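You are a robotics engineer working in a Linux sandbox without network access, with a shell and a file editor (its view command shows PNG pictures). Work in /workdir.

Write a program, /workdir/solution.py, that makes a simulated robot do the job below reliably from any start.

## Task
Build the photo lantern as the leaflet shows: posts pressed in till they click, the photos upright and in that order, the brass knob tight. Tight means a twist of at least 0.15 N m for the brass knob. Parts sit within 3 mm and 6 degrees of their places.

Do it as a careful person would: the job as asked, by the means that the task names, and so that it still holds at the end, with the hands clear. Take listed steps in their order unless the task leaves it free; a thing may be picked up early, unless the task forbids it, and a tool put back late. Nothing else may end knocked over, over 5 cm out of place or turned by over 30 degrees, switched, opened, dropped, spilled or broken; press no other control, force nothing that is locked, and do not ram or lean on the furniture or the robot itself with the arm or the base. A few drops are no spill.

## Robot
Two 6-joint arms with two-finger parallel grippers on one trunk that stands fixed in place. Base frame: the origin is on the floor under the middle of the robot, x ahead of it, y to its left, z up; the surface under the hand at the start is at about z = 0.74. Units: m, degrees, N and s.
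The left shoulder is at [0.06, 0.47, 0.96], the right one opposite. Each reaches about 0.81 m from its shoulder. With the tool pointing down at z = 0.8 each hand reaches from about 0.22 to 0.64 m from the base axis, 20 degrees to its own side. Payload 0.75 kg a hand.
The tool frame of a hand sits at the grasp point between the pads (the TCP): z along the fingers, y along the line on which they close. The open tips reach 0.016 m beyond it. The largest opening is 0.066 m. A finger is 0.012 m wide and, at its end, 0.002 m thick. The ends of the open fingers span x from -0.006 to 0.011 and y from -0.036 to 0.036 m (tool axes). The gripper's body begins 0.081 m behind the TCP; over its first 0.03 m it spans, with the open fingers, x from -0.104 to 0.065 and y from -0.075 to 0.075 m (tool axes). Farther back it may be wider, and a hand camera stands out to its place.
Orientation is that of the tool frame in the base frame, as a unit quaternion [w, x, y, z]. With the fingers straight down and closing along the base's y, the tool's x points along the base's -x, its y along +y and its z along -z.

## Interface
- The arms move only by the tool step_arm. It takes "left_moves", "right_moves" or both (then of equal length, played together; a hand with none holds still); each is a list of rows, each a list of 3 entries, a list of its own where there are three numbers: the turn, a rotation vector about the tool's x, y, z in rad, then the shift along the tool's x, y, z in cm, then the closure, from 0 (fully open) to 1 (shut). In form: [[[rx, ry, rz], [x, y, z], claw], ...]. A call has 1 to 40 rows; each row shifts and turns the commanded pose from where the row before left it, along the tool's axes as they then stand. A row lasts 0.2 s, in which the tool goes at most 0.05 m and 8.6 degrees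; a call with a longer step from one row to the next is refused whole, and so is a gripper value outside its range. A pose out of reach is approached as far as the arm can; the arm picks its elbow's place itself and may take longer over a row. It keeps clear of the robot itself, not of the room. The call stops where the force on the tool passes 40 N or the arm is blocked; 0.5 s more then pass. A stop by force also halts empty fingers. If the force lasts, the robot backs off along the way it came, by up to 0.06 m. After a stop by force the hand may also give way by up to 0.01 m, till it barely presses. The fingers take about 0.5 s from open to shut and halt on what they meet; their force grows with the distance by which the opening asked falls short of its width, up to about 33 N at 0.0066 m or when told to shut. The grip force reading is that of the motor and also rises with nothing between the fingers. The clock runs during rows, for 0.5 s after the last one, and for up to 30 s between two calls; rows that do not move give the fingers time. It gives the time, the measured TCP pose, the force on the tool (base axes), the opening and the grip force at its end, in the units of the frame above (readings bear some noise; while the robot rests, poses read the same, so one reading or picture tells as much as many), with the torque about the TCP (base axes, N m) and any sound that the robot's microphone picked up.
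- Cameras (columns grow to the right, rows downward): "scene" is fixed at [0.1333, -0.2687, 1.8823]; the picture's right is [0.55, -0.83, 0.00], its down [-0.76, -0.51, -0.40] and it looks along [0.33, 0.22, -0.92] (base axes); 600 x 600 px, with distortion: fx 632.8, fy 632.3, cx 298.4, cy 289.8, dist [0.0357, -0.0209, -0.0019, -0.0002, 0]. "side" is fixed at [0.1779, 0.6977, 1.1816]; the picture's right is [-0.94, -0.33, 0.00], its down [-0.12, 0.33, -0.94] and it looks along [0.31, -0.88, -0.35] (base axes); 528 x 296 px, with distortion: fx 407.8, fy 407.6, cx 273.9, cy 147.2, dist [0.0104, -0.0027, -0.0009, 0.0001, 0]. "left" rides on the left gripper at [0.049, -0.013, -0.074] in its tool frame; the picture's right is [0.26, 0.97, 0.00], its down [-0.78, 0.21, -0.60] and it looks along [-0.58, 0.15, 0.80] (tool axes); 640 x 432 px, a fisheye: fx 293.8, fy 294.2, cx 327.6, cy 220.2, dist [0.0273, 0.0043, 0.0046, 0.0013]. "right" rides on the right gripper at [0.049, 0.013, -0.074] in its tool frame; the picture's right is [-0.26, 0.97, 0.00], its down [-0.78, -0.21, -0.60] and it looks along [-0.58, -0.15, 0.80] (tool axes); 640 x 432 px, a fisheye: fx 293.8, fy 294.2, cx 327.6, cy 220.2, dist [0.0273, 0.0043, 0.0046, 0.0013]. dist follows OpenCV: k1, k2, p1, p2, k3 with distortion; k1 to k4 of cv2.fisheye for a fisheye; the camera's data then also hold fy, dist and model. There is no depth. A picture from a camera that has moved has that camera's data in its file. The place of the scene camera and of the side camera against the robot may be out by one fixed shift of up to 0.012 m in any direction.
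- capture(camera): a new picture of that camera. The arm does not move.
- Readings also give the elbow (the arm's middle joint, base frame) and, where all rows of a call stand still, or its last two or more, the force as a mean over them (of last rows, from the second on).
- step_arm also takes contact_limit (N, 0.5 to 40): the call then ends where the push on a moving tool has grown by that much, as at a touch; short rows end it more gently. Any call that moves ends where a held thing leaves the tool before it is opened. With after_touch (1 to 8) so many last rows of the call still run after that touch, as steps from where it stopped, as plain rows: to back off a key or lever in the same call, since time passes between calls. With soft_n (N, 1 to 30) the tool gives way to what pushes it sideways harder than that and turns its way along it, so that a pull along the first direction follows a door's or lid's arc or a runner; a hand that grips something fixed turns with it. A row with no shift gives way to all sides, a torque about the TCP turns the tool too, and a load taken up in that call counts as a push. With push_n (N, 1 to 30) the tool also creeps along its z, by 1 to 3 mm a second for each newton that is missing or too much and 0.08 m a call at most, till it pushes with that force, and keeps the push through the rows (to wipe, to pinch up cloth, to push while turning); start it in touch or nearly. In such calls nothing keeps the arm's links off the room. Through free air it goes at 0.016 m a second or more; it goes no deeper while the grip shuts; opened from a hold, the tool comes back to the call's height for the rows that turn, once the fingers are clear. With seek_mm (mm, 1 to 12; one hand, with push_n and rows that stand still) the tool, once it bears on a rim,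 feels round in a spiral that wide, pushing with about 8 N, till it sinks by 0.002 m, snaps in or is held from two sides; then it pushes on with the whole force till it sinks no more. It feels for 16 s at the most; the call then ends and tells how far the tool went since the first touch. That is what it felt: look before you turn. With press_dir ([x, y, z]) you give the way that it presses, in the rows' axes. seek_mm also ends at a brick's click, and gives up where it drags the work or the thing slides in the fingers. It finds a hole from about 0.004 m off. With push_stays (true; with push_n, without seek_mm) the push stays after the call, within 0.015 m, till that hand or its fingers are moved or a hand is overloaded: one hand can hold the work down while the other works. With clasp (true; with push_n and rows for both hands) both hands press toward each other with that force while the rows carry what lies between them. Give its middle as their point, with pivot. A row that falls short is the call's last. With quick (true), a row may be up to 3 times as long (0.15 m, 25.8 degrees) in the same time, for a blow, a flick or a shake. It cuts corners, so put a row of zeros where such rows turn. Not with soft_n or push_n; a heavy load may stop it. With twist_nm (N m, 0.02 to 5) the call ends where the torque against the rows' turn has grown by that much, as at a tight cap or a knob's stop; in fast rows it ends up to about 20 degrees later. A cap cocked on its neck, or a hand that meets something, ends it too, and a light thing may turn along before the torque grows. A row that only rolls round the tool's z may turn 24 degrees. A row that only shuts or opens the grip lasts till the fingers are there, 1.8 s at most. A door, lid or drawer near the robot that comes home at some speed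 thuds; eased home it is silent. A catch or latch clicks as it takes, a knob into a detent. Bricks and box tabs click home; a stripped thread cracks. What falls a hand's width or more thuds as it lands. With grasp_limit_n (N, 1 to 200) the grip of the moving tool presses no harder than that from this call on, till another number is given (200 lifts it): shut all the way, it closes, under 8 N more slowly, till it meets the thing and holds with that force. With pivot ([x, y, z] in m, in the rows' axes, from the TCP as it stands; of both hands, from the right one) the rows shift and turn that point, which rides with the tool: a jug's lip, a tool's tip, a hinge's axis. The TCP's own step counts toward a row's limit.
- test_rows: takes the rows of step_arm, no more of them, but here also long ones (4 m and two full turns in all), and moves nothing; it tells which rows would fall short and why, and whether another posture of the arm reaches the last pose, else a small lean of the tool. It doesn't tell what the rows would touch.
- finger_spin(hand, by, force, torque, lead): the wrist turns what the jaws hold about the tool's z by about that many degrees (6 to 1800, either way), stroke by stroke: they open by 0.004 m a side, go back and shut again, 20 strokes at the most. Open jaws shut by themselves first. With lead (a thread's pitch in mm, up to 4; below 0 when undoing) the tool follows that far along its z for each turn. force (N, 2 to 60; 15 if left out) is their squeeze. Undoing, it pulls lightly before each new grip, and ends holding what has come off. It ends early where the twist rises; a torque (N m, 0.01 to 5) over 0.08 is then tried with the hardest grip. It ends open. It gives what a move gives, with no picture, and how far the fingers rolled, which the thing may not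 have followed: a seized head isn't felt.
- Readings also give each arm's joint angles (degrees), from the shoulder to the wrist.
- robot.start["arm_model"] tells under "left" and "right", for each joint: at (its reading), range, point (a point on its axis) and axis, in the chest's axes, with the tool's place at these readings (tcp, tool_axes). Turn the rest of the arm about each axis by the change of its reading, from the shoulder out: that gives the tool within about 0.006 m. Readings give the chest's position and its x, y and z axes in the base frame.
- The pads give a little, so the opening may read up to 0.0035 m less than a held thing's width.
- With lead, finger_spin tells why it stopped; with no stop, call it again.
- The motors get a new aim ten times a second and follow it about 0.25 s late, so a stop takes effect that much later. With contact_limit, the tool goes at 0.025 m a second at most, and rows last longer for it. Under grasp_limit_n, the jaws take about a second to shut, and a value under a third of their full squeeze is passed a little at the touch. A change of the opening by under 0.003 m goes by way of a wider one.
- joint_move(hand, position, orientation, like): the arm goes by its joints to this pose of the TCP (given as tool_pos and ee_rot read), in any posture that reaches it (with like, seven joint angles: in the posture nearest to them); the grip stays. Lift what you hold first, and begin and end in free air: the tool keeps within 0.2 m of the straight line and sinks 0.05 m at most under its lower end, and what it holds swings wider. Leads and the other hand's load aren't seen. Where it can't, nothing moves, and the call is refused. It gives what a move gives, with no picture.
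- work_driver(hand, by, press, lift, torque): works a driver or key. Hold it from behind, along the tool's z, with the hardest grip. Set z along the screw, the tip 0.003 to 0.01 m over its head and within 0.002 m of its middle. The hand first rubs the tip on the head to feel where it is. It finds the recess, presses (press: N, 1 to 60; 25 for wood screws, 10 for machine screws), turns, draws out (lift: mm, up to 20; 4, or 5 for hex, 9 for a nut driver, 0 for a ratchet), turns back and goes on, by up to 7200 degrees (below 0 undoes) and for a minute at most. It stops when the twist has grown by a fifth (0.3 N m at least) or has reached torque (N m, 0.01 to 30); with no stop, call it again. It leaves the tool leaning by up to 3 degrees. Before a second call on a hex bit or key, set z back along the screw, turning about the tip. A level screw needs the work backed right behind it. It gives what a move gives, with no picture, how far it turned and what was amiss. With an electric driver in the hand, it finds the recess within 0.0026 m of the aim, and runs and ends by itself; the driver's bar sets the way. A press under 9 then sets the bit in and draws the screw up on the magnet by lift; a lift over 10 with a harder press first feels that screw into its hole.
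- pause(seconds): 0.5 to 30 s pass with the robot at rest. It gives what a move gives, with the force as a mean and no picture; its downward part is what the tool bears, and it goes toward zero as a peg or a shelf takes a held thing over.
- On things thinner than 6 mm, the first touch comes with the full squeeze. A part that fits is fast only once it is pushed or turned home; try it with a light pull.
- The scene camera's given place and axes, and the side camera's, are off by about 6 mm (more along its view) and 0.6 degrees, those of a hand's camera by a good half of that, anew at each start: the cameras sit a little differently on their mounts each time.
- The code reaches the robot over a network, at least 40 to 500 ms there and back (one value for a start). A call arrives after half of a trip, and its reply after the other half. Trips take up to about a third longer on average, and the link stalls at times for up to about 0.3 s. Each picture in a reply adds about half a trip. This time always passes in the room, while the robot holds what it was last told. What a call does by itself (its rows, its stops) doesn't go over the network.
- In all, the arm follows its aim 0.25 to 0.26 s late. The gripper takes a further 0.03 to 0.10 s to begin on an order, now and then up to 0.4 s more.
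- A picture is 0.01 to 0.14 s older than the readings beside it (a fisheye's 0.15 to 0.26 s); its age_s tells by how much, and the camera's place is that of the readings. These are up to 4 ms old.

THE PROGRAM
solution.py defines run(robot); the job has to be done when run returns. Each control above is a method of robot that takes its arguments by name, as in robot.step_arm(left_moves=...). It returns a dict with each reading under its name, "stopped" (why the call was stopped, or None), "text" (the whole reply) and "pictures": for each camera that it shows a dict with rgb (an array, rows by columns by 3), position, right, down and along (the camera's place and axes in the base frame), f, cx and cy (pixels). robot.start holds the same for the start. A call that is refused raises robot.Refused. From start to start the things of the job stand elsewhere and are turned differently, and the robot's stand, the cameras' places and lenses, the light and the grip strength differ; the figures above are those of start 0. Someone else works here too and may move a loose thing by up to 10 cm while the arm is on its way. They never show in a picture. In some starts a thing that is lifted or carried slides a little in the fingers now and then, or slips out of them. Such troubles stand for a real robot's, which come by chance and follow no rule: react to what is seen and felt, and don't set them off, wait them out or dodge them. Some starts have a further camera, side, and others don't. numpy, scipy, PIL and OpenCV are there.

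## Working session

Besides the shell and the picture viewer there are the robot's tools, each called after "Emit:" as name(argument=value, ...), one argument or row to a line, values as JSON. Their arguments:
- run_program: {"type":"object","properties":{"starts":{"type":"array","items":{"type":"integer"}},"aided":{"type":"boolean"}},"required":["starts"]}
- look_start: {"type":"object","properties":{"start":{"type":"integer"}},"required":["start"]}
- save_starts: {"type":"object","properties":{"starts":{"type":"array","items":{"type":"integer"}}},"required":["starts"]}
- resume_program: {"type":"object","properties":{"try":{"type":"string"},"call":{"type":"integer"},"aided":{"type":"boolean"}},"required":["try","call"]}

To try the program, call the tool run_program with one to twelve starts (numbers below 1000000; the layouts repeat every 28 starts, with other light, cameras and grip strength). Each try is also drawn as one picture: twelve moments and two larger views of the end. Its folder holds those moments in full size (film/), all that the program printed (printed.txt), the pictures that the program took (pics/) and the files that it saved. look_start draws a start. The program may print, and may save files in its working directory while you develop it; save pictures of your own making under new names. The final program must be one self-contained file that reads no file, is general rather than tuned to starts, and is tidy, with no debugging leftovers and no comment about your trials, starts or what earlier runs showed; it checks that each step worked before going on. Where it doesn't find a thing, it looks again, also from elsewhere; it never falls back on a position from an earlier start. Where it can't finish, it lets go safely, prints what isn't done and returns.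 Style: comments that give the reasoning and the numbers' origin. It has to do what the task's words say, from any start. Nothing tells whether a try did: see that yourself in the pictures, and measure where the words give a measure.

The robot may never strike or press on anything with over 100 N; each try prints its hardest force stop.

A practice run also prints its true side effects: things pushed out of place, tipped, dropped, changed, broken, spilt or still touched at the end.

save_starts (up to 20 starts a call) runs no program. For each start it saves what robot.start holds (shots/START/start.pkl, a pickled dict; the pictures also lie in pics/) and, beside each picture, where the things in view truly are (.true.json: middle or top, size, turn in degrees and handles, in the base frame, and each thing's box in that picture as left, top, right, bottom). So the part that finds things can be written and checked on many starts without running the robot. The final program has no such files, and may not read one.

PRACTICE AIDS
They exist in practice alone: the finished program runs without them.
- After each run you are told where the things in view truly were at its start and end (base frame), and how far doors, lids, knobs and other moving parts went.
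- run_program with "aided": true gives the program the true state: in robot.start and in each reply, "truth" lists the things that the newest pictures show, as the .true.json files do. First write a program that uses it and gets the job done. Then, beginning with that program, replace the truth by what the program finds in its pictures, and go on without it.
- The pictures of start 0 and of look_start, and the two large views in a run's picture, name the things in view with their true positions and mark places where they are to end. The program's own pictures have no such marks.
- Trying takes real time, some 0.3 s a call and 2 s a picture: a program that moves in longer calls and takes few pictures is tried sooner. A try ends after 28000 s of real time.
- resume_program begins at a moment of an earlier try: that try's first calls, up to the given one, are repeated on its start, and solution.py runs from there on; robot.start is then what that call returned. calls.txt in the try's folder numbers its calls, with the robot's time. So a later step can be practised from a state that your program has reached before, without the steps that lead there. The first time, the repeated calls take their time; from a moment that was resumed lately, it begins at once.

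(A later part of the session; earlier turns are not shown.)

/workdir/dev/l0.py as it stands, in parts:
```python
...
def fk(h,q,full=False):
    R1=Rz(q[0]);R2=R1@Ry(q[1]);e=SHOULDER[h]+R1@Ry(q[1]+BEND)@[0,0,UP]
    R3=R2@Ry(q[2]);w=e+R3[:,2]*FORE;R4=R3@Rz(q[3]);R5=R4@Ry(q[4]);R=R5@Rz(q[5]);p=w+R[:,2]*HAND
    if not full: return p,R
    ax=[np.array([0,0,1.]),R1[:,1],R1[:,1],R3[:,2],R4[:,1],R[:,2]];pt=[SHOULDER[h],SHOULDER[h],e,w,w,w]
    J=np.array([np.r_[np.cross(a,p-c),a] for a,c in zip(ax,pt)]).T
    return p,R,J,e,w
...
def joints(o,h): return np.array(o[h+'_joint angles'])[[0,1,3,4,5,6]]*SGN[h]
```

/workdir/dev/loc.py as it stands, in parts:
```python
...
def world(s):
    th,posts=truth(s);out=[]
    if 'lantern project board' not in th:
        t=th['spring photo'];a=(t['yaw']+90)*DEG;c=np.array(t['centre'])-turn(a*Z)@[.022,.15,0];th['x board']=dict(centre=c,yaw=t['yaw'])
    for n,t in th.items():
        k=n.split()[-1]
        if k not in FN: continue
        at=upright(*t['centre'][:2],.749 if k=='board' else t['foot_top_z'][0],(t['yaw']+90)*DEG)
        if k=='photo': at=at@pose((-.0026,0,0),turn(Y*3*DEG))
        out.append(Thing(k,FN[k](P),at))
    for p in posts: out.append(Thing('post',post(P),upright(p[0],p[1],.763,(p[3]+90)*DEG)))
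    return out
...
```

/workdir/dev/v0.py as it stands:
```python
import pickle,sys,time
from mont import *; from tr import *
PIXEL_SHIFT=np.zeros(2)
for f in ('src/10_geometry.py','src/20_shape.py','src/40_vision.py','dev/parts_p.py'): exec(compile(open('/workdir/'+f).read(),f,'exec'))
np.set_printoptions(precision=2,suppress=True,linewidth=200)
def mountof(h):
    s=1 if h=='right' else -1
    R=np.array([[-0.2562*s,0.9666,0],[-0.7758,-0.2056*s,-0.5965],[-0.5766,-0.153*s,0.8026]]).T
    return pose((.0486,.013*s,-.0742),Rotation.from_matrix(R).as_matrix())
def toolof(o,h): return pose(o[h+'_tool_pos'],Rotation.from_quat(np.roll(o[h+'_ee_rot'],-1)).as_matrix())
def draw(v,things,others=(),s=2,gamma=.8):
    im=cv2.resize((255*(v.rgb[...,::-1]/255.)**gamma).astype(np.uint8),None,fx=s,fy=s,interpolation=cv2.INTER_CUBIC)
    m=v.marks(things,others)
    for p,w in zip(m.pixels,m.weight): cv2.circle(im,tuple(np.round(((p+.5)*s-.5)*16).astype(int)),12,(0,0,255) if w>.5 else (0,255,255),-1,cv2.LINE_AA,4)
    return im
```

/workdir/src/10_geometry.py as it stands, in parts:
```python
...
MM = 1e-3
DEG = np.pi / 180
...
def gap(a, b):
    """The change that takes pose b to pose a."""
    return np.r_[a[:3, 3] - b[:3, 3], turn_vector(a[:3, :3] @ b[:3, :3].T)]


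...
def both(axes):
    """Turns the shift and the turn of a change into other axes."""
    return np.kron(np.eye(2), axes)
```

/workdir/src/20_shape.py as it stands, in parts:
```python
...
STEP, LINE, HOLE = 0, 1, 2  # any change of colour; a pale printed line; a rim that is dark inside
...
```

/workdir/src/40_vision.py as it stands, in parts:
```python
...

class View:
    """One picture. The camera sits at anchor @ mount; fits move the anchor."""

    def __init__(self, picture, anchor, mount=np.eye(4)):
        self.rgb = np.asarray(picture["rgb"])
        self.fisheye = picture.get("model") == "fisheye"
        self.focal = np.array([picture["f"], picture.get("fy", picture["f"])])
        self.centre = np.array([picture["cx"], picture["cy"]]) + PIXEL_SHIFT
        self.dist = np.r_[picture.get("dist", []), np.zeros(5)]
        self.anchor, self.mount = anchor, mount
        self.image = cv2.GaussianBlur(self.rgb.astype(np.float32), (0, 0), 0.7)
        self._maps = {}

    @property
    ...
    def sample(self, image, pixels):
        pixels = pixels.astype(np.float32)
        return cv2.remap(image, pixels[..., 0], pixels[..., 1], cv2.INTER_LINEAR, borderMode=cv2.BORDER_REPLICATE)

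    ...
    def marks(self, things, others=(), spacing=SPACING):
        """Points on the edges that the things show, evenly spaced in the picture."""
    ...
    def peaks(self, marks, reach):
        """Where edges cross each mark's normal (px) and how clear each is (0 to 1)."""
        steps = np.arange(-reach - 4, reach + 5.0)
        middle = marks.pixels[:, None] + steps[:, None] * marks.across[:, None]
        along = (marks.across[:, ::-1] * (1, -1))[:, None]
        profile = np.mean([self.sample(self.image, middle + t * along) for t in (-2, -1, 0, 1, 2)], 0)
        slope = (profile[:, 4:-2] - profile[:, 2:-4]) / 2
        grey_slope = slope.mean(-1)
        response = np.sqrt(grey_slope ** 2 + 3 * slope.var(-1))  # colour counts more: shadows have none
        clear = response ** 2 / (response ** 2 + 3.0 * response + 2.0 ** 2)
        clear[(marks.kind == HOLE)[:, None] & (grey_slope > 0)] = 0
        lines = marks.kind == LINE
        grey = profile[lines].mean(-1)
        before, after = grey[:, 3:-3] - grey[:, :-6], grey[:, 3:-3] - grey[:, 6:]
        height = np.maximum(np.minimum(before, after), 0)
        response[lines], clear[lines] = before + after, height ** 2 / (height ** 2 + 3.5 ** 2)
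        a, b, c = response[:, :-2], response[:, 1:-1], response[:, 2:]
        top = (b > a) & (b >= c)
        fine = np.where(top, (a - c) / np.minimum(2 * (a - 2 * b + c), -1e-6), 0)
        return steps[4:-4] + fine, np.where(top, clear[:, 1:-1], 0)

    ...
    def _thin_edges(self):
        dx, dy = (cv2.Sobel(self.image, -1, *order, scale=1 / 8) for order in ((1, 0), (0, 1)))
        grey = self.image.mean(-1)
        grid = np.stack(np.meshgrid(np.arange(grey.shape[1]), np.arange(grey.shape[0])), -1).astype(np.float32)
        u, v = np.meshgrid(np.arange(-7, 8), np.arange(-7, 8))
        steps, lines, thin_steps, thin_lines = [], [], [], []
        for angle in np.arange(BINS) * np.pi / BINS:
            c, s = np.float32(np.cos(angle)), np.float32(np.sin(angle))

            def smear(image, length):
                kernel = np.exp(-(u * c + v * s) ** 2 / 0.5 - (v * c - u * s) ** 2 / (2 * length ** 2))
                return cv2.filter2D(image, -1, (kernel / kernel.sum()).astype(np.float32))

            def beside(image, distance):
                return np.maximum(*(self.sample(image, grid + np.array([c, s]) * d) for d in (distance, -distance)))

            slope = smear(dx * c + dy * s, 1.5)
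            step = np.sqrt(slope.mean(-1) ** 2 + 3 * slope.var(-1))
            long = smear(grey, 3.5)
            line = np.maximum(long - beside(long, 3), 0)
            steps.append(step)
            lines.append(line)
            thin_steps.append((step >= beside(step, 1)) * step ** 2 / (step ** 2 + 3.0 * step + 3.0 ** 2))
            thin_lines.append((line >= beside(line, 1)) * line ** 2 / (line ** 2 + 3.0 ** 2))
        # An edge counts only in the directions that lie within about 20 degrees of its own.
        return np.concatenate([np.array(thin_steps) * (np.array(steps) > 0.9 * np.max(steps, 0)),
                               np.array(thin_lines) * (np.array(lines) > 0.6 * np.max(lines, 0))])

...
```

View /workdir/tmp/a.png

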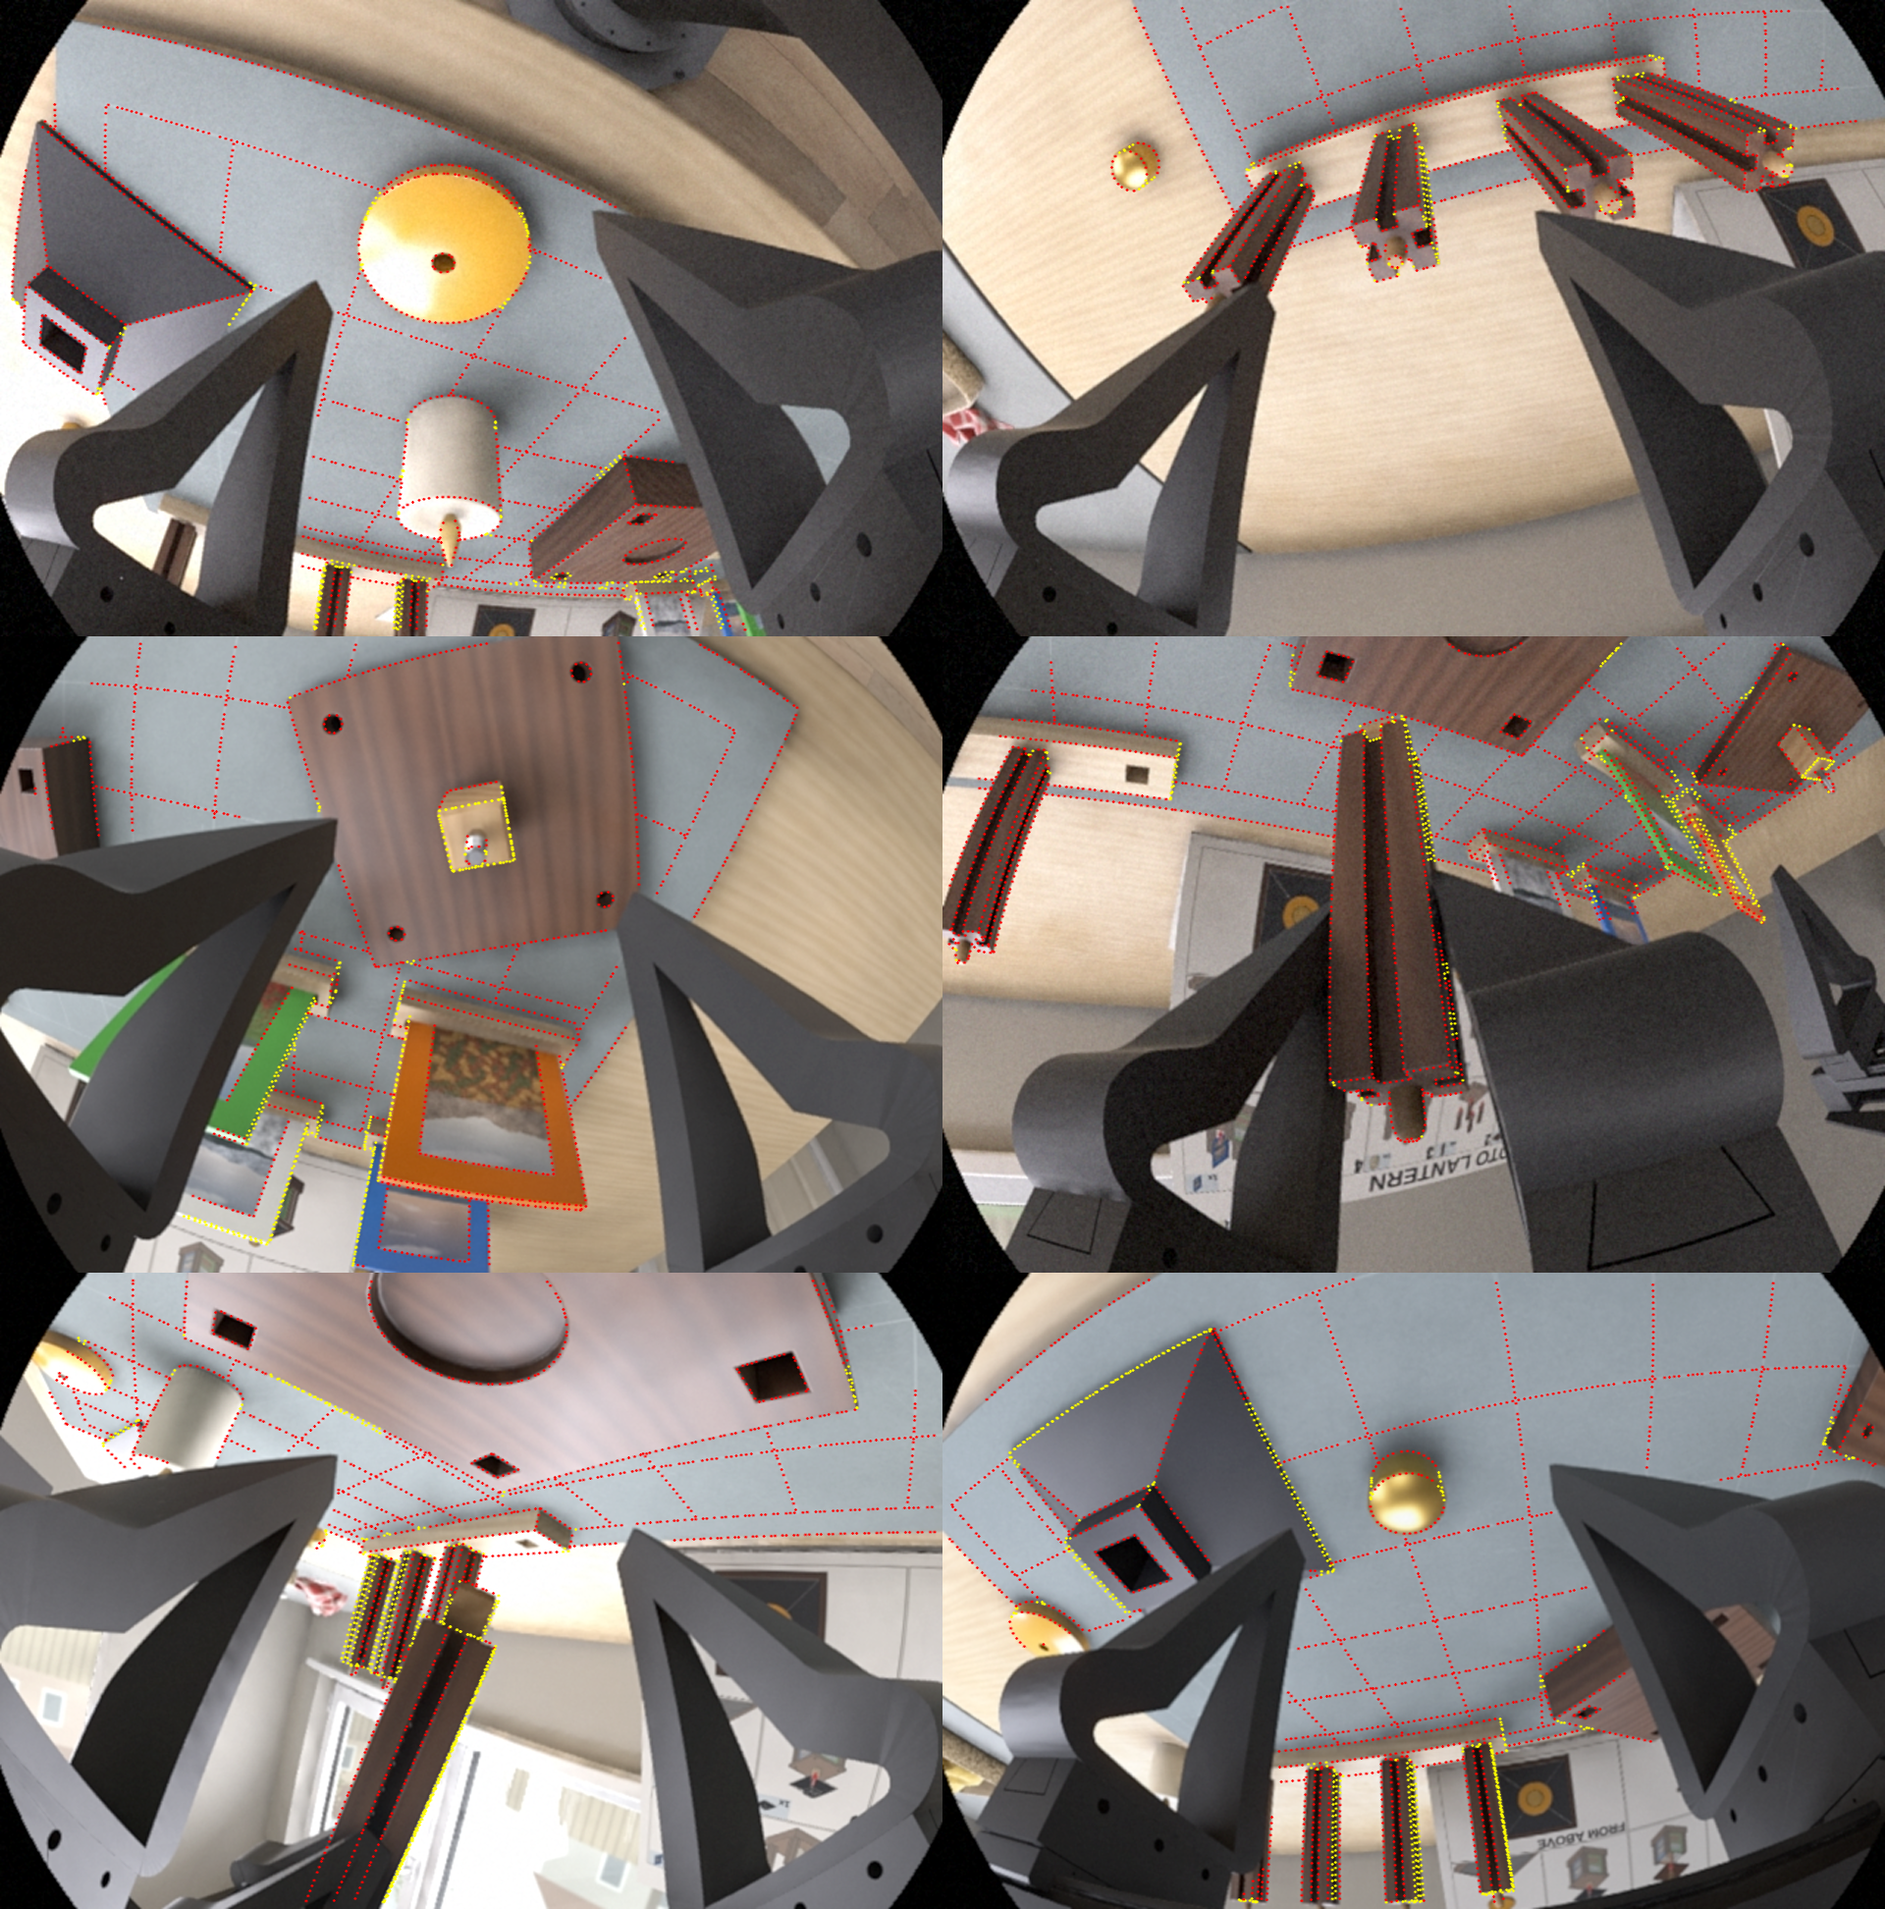

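```bash
cd /workdir; cat >> dev/parts_p.py <<'E'
P.update(sh=6.,rr=21.,gw=2.7,gd=4.6,pz=102.,prt=1.9,th=5.6,tl=13.2,hr=3.5,kzz=41.,kc=8.7,kt=43.,sr=2.9,rz=3.,ch=19.,ih=10.6,cr=26.,crz=8.,vz=47.7,nr=12.5,nz=14.7,rkw=16.,rkl=110.,s1=25.,s2=140.,stz=13.7,stw=11.,stl=46.1,pih=26.4,pi1=87.7,pi0=12.3)
E
python3 - <<'E'
import re
s=open('src/40_vision.py').read()
s=s.replace("""        self.image = cv2.GaussianBlur(self.rgb.astype(np.float32), (0, 0), 0.7)
""","""        self.image = cv2.GaussianBlur(self.rgb.astype(np.float32), (0, 0), 0.7)
        self.light = cv2.GaussianBlur((self.rgb.astype(np.float32) / 255) ** GAMMA, (0, 0), 0.7)
""")
a=s.index("        profile = np.mean([self.sample(self.image");b=s.index("        lines = marks.kind == LINE")
s=s[:a]+'''        light = np.mean([self.sample(self.light, middle + t * along) for t in (-2, -1, 0, 1, 2)], 0)
        profile = 255 * light ** (1 / GAMMA)
        # The lens blurs light, not pixel values, so an edge lies where the light changes fastest.
        response, slope = contrast(light[:, 4:-2] - light[:, 2:-4]), (profile[:, 4:-2] - profile[:, 2:-4]) / 2
        size = contrast(slope)
        clear = size ** 2 / (size ** 2 + 3.0 * size + 2.0 ** 2)
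        clear[(marks.kind == HOLE)[:, None] & (slope.mean(-1) > 0)] = 0
'''+s[b:]
s=s.replace("""            slope = smear(dx * c + dy * s, 1.5)
            step = np.sqrt(slope.mean(-1) ** 2 + 3 * slope.var(-1))
""","""            step = contrast(smear(dx * c + dy * s, 1.5))
""")
s=s.replace('''

class View:''','''

def contrast(change):
    """The size of a change of red, green and blue. Hue counts more, as shadows have none."""
    return np.sqrt(change.mean(-1) ** 2 + 3 * change.var(-1))


class View:''')
open('src/40_vision.py','w').write(s)
E
sed -i 's/^PIXEL_SHIFT=np.zeros(2)/import os\nPIXEL_SHIFT=np.zeros(2)-.5;GAMMA=float(os.environ.get("G",2.2))/' dev/v0.py
sed -i 's/pose((-.0026,0,0),turn(Y\*3\*DEG))/pose((.0028,0,0),turn(-Y*3*DEG))/' dev/loc.py
sed -i 's/^for t in allt: print.*//' dev/ba.py
export OMP_NUM_THREADS=1 OPENBLAS_NUM_THREADS=1
(G=1.5 python3 dev/ba.py | tail -n 2 > tmp/g15.txt) & (sleep 15; G=2.2 python3 dev/ba.py | tail -n 2); wait; cat tmp/g15.txt
cat > dev/errm.py <<'E'
from loc import *
import l0
res={(r[0],r[1]):r for r in pickle.load(open('tmp/loc.pkl','rb'))}
P,an=pickle.load(open('tmp/ba.pkl','rb'))
for h in ('right','left'):
    rows=[]
    for s,i,A in an:
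        _,_,c,p,o,M,_,_=res[s,i]
        if s!=35 or c!=h: continue
        q=l0.joints(o,h);pp,R,J,e,w=l0.fk(h,q,1);T=toolof(o,h)
        sag=J[:,1:5]*(-J[2,1:5])
        F=np.c_[J*3*DEG,sag*2*DEG,both(R)*np.r_[[6*MM]*3,[1*DEG]*3],np.eye(6)[:,:3]*2*MM]
        rows.append((i,F,gap(A,T),J))
    S=np.r_[[.5*MM]*3,[.1*DEG]*3]
    F=np.concatenate([r[1]/S[:,None] for r in rows if r[0]<28 or h=='left']);y=np.concatenate([r[2]/S for r in rows if r[0]<28 or h=='left'])
    x=np.linalg.solve(F.T@F+np.eye(F.shape[1]),F.T@y);print(h,'joint',x[:6]*3,'sag',x[6:10]*2,'tool',x[10:13]*6,x[13:16],'base',x[16:]*2)
    for i,F,y,J in rows: r=y-F@x;print(i,r/[MM,MM,MM,DEG,DEG,DEG],np.linalg.solve(J,r)/DEG)
E
python3 dev/errm.py | tr -s ' '
```

```text
8 0.623 0.29
bh=59.73(0.03) bz=29.74(0.05) sx=44.96(0.04) sh=6.07(0.03) rr=20.96(0.04) ph=9.87(0.01) gw=2.75(1.41) gd=4.52(0.07) pz=101.83(0.08) pr=2.98(0.05) pt=111.03(0.11) prt=1.83(0.10) th=5.67(0.21) tl=12.35(0.26) dh=59.96(0.05) dz=9.51(0.12) hx=45.01(0.08) hr=3.76(0.07) kh=9.92(0.09) kzz=41.30(0.88) kc=10.01(0.36) kt=41.34(0.87) sr=2.86(0.12) st=60.05(0.37) rh=52.02(0.05) rz=3.21(0.11) ch=19.02(0.04) cz=22.04(0.13) ct=34.16(0.10) ih=10.71(0.06) cr=25.70(1.41) crz=7.87(0.14) chr=3.41(0.13) chz=11.97(0.29) vr=19.62(0.06) vz=47.37(0.12) nr=12.16(0.10) nz=15.51(0.29) rkx=135.20(0.06) rky=-214.92(0.14) rkw=15.81(0.04) rkl=109.96(0.14) rkz=13.62(0.07) stw=10.80(0.05) stl=45.89(0.09) stz=13.45(0.10) s1=25.35(0.07) s2=140.16(0.10) y1=150.06(0.10) y2=275.01(0.17) pw=38.96(0.06) ptk=1.95(0.03) pih=26.40(0.05) pi1=87.21(0.07) mx=174.23(0.04) my=349.47(0.06) px=-0.58(0.22) py=0.37(0.18)
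8 0.63 0.29
bh=59.73(0.03) bz=29.69(0.05) sx=44.97(0.04) sh=5.96(0.03) rr=20.77(1.41) ph=9.84(0.01) gw=2.65(0.01) gd=4.42(0.07) pz=101.78(0.08) pr=2.94(0.06) pt=110.94(0.11) prt=1.82(0.10) th=5.57(0.20) tl=12.47(0.25) dh=59.96(0.05) dz=9.43(0.12) hx=45.04(0.08) hr=3.62(0.07) kh=9.96(0.09) kzz=41.31(0.87) kc=10.03(0.36) kt=41.55(0.87) sr=2.83(0.12) st=60.31(0.38) rh=52.25(1.41) rz=2.76(0.10) ch=19.06(0.04) cz=21.96(0.13) ct=33.97(0.10) ih=10.61(0.06) cr=25.75(0.06) crz=7.78(0.15) chr=3.30(0.13) chz=11.91(0.30) vr=19.65(1.41) vz=47.29(0.12) nr=12.33(0.10) nz=14.87(0.29) rkx=135.22(0.06) rky=-214.90(0.14) rkw=15.88(0.04) rkl=109.95(0.13) rkz=13.59(0.07) stw=10.86(0.05) stl=45.93(0.09) stz=13.50(0.10) s1=25.34(0.07) s2=140.19(0.10) y1=150.05(0.10) y2=275.01(0.17) pw=38.90(0.06) ptk=1.98(0.03) pih=26.40(0.05) pi1=87.32(0.07) mx=174.26(0.04) my=349.46(0.06) px=-0.59(0.22) py=0.34(0.18)
right joint [-0.06 0.1 -0.32 -0.06 -2.65 1.2 ] sag [-0.06 1.21 0.48 -1.9 ] tool [-0.59 -0.26 0.09] [ 0.26 -0.01 0.13] base [-9.67 1.18 1.01]
1 [ 0.4 0.51 0.47 0.02 -0.02 0.01] [ 0.02 0.08 -0.2 0.01 0.09 0.01]
2 [-0.01 0.09 0.13 -0.02 0.04 -0.01] [ 0. 0.04 -0.1 0.02 0.09 0.01]
3 [ 1.81 2.58 0.68 -0.07 0.01 0.1 ] [ 0.03 26.9 -54.3 -0.05 27.47 -0.13]
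4 [-0.84 -0.81 -1.07 -0.02 0.08 -0.02] [ 0. -0.33 0.85 0.05 -0.46 0.02]
5 [-0.15 -0.38 0.06 0.06 -0.01 -0.05] [-0.02 -0.17 0.32 0.03 -0.21 0.03]
6 [-0.33 -0.18 -0.14 -0.01 -0.12 -0.06] [ 0.05 -0.15 0.31 -0.1 -0.23 0.13]
7 [-0.21 -0.54 -0.13 -0.07 -0.08 0.14] [ 0.02 -0.14 0.3 -0.11 -0.15 -0.09]
8 [-0.12 -0.26 0.07 -0. 0.02 -0.05] [-0.01 -0.06 0.09 0.02 -0.02 0.03]
9 [-0.26 0.32 0.33 -0.11 0.05 -0.07] [ 0.08 0.04 -0.14 -0.05 0.22 0.18]
10 [-0. 0.19 -0.29 -0.07 -0.03 0.03] [ 0.08 0.06 -0.01 -0.11 -0.05 0.13]
11 [ 0.75 -0.15 -0.41 0.06 0.02 0.07] [-0.13 0.14 -0.1 0.09 -0.05 -0.26]
12 [ 0.07 -0.11 -0.11 -0.05 0.03 -0.06] [-0.01 0.04 -0.03 -0.03 0.05 0.07]
13 [-0.12 -0.03 -0.33 0.08 0.07 0.03] [-0.05 0.03 0.04 0.16 -0.09 -0.2 ]
14 [ 0.35 0.21 0.18 -0.04 0.05 0.04] [-0.01 0.07 -0.14 0. 0.13 -0.05]
15 [ 0.13 -0.47 -0.25 0.12 -0.11 0.08] [-0.11 -0.04 0.13 0.12 -0.21 -0.25]
16 [-0.38 -0.31 -0.32 -0.06 -0.42 -0.16] [ 0.06 -0.16 0.46 -0.39 -0.68 0.54]
17 [ 0.27 -0.18 0.05 0.04 0.03 0.11] [-0.05 0.04 -0.08 0.05 0.05 -0.18]
18 [-0.49 -0.09 0.01 0.05 0.08 0.05] [-0.02 -0.09 0.16 0.08 -0.03 -0.08]
19 [-0.89 -0.75 0.11 -0. 0.1 -0.13] [-0.04 -0.27 0.49 0.05 -0.12 0.09]
20 [-0.46 -0.09 -0.58 -0.04 -0.04 0.01] [ 0.03 -0.15 0.39 -0.05 -0.25 0.02]
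21 [ 0.08 0.07 0.63 -0.09 0.01 -0.13] [ 0.04 0.06 -0.23 -0.04 0.29 0.06]
25 [-0.02 0.34 0.72 -0.02 0.02 -0.03] [ 0.03 0.03 -0.2 0.04 0.2 -0.04]
26 [-0.06 0.07 0.03 -0.03 -0.01 0.01] [ 0.02 0.01 -0.02 -0.02 0.03 -0. ]
27 [-0.1 0.04 0.21 0.05 0.12 -0.01] [-0.03 -0.01 -0.07 0.21 0.1 -0.16]
29 [-0.21 0.03 0.52 0.01 0.16 0.09] [-0.03 -0.02 -0.12 0.24 0.17 -0.28]
30 [-0.36 -0.4 0.22 0.13 0.05 0.13] [-0.07 -0.15 0.23 0.33 -0.16 -0.38]
39 [-0.72 0.68 0.64 -0.01 -0.03 0.09] [ 0.11 -0.05 -0.04 -0.05 0.08 0.04]
left joint [ 1. 0.5 -0.29 -3.58 1.22 0.04] sag [-0.96 0.67 -2.16 -0.54] tool [-0.88 -0.02 -0.88] [ 0.37 -0.03 0. ] base [4.63 5.01 0.74]
31 [ 0.67 0.58 -0.09 0.03 0.13 -0.07] [ 0.16 0.12 -0.14 -0.06 0.14 0.24]
32 [-0.41 -0.46 0.36 0.01 0.12 -0.07] [-0.06 0. -0.09 -0.08 0.2 0.06]
33 [-0.68 -0.16 0.18 -0.19 -0.06 -0.13] [-0.03 -0.17 0.22 -0.14 -0.21 0.19]
34 [ 0.18 0.07 -0.03 -0.05 0.05 -0.08] [ 0.06 0.02 -0.03 -0.08 0.01 0.17]
35 [ 0.19 0.47 0.05 -0.01 -0.08 0.03] [ 0.04 -0.08 0.12 0.04 -0.11 -0.01]
36 [ 0.06 0.01 -0.78 0.04 -0.03 -0.01] [-0.01 0.05 0.06 0.05 -0.12 -0.02]
37 [ 1.35 0.75 0.45 -0.01 -0.05 0.08] [ 0.16 0.04 -0.15 0.03 0.07 0.08]
38 [-0.02 -0.16 0.43 -0.13 0.06 0.01] [ 0.04 -0.04 -0.01 -0.27 0.01 0.19]
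40 [-0.49 0.02 -0.26 0.02 0.1 0.02] [-0.04 -0.01 0.04 0.29 -0. -0.38]
42 [-0.41 -0.89 0.16 -0.08 0.06 0.01] [-0.09 0.04 -0.1 0.13 0.01 -0.27]
44 [-0.14 0.1 -0.43 -0.01 -0. 0.06] [-0.03 0.03 0.08 -0.74 -0.06 0.69]
```

```bash
cd /workdir && ls -la . src dev && cat src/10_geometry.py src/20_shape.py
```

```text
.:
total 44
drwxr-xr-x  9 agent agent 4096 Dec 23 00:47 .
drwxr-xr-x 22 root  root  4096 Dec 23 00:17 ..
drwxr-xr-x  2 agent agent 4096 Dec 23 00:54 dev
drwxr-xr-x  2 agent agent 4096 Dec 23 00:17 pics
drwxr-xr-x  5 agent agent 4096 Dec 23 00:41 runs
drwxr-xr-x 42 agent agent 4096 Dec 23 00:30 shots
-rw-r--r--  1 agent agent 6954 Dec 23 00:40 solution.py
drwxr-xr-x  2 agent agent 4096 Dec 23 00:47 src
drwxr-xr-x  3 agent agent 4096 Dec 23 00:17 start0
drwxr-xr-x  2 agent agent 4096 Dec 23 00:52 tmp

dev:
total 64
drwxr-xr-x 2 agent agent 4096 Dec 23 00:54 .
drwxr-xr-x 9 agent agent 4096 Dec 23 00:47 ..
-rw-r--r-- 1 agent agent 3690 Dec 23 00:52 ba.py
-rw-r--r-- 1 agent agent 1936 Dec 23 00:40 bot1.py
-rw-r--r-- 1 agent agent 2240 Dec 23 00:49 calf.py
-rw-r--r-- 1 agent agent  898 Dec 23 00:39 cam0.py
-rw-r--r-- 1 agent agent  895 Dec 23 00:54 errm.py
-rw-r--r-- 1 agent agent 1266 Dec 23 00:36 kin0.py
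-rw-r--r-- 1 agent agent 3132 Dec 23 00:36 l0.py
-rw-r--r-- 1 agent agent 1866 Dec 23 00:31 lib0.py
-rw-r--r-- 1 agent agent 2307 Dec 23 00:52 loc.py
-rw-r--r-- 1 agent agent 1343 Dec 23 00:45 mont.py
-rw-r--r-- 1 agent agent 4636 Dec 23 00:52 parts_p.py
-rw-r--r-- 1 agent agent  391 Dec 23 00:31 tr.py
-rw-r--r-- 1 agent agent 1013 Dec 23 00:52 v0.py

src:
total 36
drwxr-xr-x 2 agent agent  4096 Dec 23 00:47 .
drwxr-xr-x 9 agent agent  4096 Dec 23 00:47 ..
-rw-r--r-- 1 agent agent  1945 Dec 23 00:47 10_geometry.py
-rw-r--r-- 1 agent agent  5439 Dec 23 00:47 20_shape.py
-rw-r--r-- 1 agent agent 13849 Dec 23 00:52 40_vision.py
import itertools

import cv2
import numpy as np
from scipy.spatial import ConvexHull, cKDTree
from scipy.spatial.transform import Rotation

MM = 1e-3
DEG = np.pi / 180
X, Y, Z = np.eye(3)


# ---------------------------------------------------------------------------
# Rigid motions. Poses are 4 x 4 matrices; a small change of a pose is six
# numbers: a shift and a turn about the pose's own origin, in the outer axes.
# ---------------------------------------------------------------------------

def turn(vector):
    """The rotation matrix of a rotation vector."""
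    return cv2.Rodrigues(np.asarray(vector, float))[0]


def turn_vector(matrix):
    return Rotation.from_matrix(matrix).as_rotvec()


def pose(place=(0, 0, 0), axes=np.eye(3)):
    out = np.eye(4)
    out[:3, :3], out[:3, 3] = axes, place
    return out


def upright(x, y, z, yaw=0.0):
    return pose((x, y, z), turn(yaw * Z))


def inverse(a):
    return pose(-a[:3, :3].T @ a[:3, 3], a[:3, :3].T)


def carry(a, points):
    return points @ a[:3, :3].T + a[:3, 3]


def nudged(a, change):
    return pose(a[:3, 3] + change[:3], turn(change[3:]) @ a[:3, :3])


def shifted(a, shift):
    return pose(a[:3, 3] + shift, a[:3, :3])


def gap(a, b):
    """The change that takes pose b to pose a."""
    return np.r_[a[:3, 3] - b[:3, 3], turn_vector(a[:3, :3] @ b[:3, :3].T)]


def yaw_of(a):
    return np.arctan2(a[1, 0] - a[0, 1], a[0, 0] + a[1, 1])


def tilt_of(a):
    return np.arccos(np.clip(a[2, 2], -1, 1))


def wrap(angle, period=2 * np.pi):
    return (angle + period / 2) % period - period / 2


def norm(v):
    return np.linalg.norm(v, axis=-1)


def spread(mm, degrees):
    """A pose covariance from standard deviations (one number, or one an axis)."""
    return np.diag(np.r_[np.ones(3) * mm * MM, np.ones(3) * degrees * DEG] ** 2)


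def both(axes):
    """Turns the shift and the turn of a change into other axes."""
    return np.kron(np.eye(2), axes)


# ---------------------------------------------------------------------------
# Shapes: the edges that a thing shows in a picture, and convex solids that
# hide edges and that the hands have to keep clear of. Built in millimetres.
# ---------------------------------------------------------------------------

STEP, LINE, HOLE = 0, 1, 2  # any change of colour; a pale printed line; a rim that is dark inside


class Solid:
    def __init__(self, corners):
        self.corners = np.asarray(corners, float)
        self.planes = np.unique(ConvexHull(self.corners).equations.round(6), axis=0)
        self.middle = (self.corners.min(0) + self.corners.max(0)) / 2
        self.radius = norm(self.corners - self.middle).max()

    def hides(self, eye, points, margin):
        """Which of the lines of sight from eye to points pass through the solid, grown by margin."""
        outside = self.planes[:, :3] @ eye + self.planes[:, 3] - margin
        rate = (points - eye) @ self.planes[:, :3].T + 1e-12
        cross = -outside / rate
        enter = np.where(rate < 0, cross, 0).max(1)
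        leave = np.where(rate > 0, cross, 1).min(1)
        return np.maximum(enter, 0) < np.minimum(leave, 1)

    def clearance(self, points):
        """Distance to the farthest face plane: never more than the true distance."""
        return (points @ self.planes[:, :3].T + self.planes[:, 3]).max(-1)


def square(half, z, x=0.0, y=0.0, half_y=None):
    a, b = half, half if half_y is None else half_y
    return [(x - a, y - b, z), (x + a, y - b, z), (x + a, y + b, z), (x - a, y + b, z)]


def ring(radius, z, x=0.0, y=0.0, sides=24):
    a = np.arange(sides) * 2 * np.pi / sides
    return list(np.c_[x + radius * np.cos(a), y + radius * np.sin(a), np.full(sides, z)])


class Shape:
    def __init__(self):
        # A row of edges: point (3), direction (3), length stood for, kind, number of the edge.
        self.edges = np.zeros((0, 9))
        self.cones = []
        self.solids = []

    def _edge(self, points, directions, length, kind):
        number = self.edges[-1, 8] + 1 if len(self.edges) else 0
        rest = np.tile([length * MM, kind, number], (len(points), 1))
        self.edges = np.r_[self.edges, np.c_[points * MM, directions, rest]]

    def line(self, a, b, kind=STEP, pitch=1.0):
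        a, b = np.array(a, float), np.array(b, float)
        length = norm(b - a)
        n = max(2, round(length / pitch))
        share = (np.arange(n)[:, None] + 0.5) / n
        self._edge(a + share * (b - a), np.tile((b - a) / length, (n, 1)), length / n, kind)

    def loop(self, corners, kind=STEP, pitch=1.0):
        for a, b in zip(corners, corners[1:] + corners[:1]):
            self.line(a, b, kind, pitch)

    def circle(self, radius, z, x=0.0, y=0.0, kind=STEP):
        n = max(16, round(2 * np.pi * radius))
        points = np.array(ring(radius, z, x, y, n))
        self._edge(points, np.cross(Z, points - (x, y, z)) / radius, 2 * np.pi * radius / n, kind)

    def solid(self, corners):
        self.solids.append(Solid(np.array(corners) * MM))

    def block(self, foot, top, pitch=1.0):
        """A solid between two outlines, with all its edges."""
        self.loop(foot, pitch=pitch)
        self.loop(top, pitch=pitch)
        for a, b in zip(foot, top):
            self.line(a, b, pitch=pitch)
        self.solid(foot + top)

    def cone(self, r0, z0, r1, z1):
        """A round piece on the z axis. Its outline depends on where it is seen from."""
        self.cones.append((np.eye(4), r0 * MM, z0 * MM, r1 * MM, z1 * MM))
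        self.solid(ring(r0, z0) + ring(r1, z1))

    def joined(self, other, at, edges=True):
        """This shape with another one fixed to it."""
        out = Shape()
        out.edges, out.cones = self.edges, self.cones
        out.solids = self.solids + [Solid(carry(at, s.corners)) for s in other.solids]
        if edges:
            rows = other.edges.copy()
            rows[:, :3], rows[:, 3:6] = carry(at, rows[:, :3]), rows[:, 3:6] @ at[:3, :3].T
            rows[:, 8] += self.edges[-1, 8] + 1 if len(self.edges) else 0
            out.edges = np.r_[self.edges, rows]
            out.cones = self.cones + [(at @ c[0], *c[1:]) for c in other.cones]
        return out

    def seen_from(self, eye):
        """All edge rows, with the outlines of the round pieces for this eye."""
        rows = [self.edges]
        for at, r0, z0, r1, z1 in self.cones:
            x, y, z = carry(inverse(at), eye)
            ratio = (r0 + (r1 - r0) * (z - z0) / (z1 - z0)) / (np.hypot(x, y) + 1e-9)
            for side in (-1, 1) if abs(ratio) < 1 else ():
                angle = np.arctan2(y, x) + side * np.arccos(ratio)
                out = np.array([np.cos(angle), np.sin(angle), 0])
                a, b = carry(at, r0 * out + z0 * Z), carry(at, r1 * out + z1 * Z)
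                n = max(1, round(norm(b - a) / MM))
                rest = np.r_[(b - a) / norm(b - a), norm(b - a) / n, STEP, 5000 + side]
                rows.append(np.c_[a + (np.arange(n)[:, None] + 0.5) / n * (b - a), np.tile(rest, (n, 1))])
        return np.concatenate(rows)


class Thing:
    """A shape at a pose, with the covariance of that pose."""

    def __init__(self, name, shape, at, cov=None, margin=-0.3 * MM):
        self.name, self.shape, self.pose, self.cov = name, shape, at, cov
        self.margin = margin  # below zero, so that a solid doesn't hide the edges on its own skin
```

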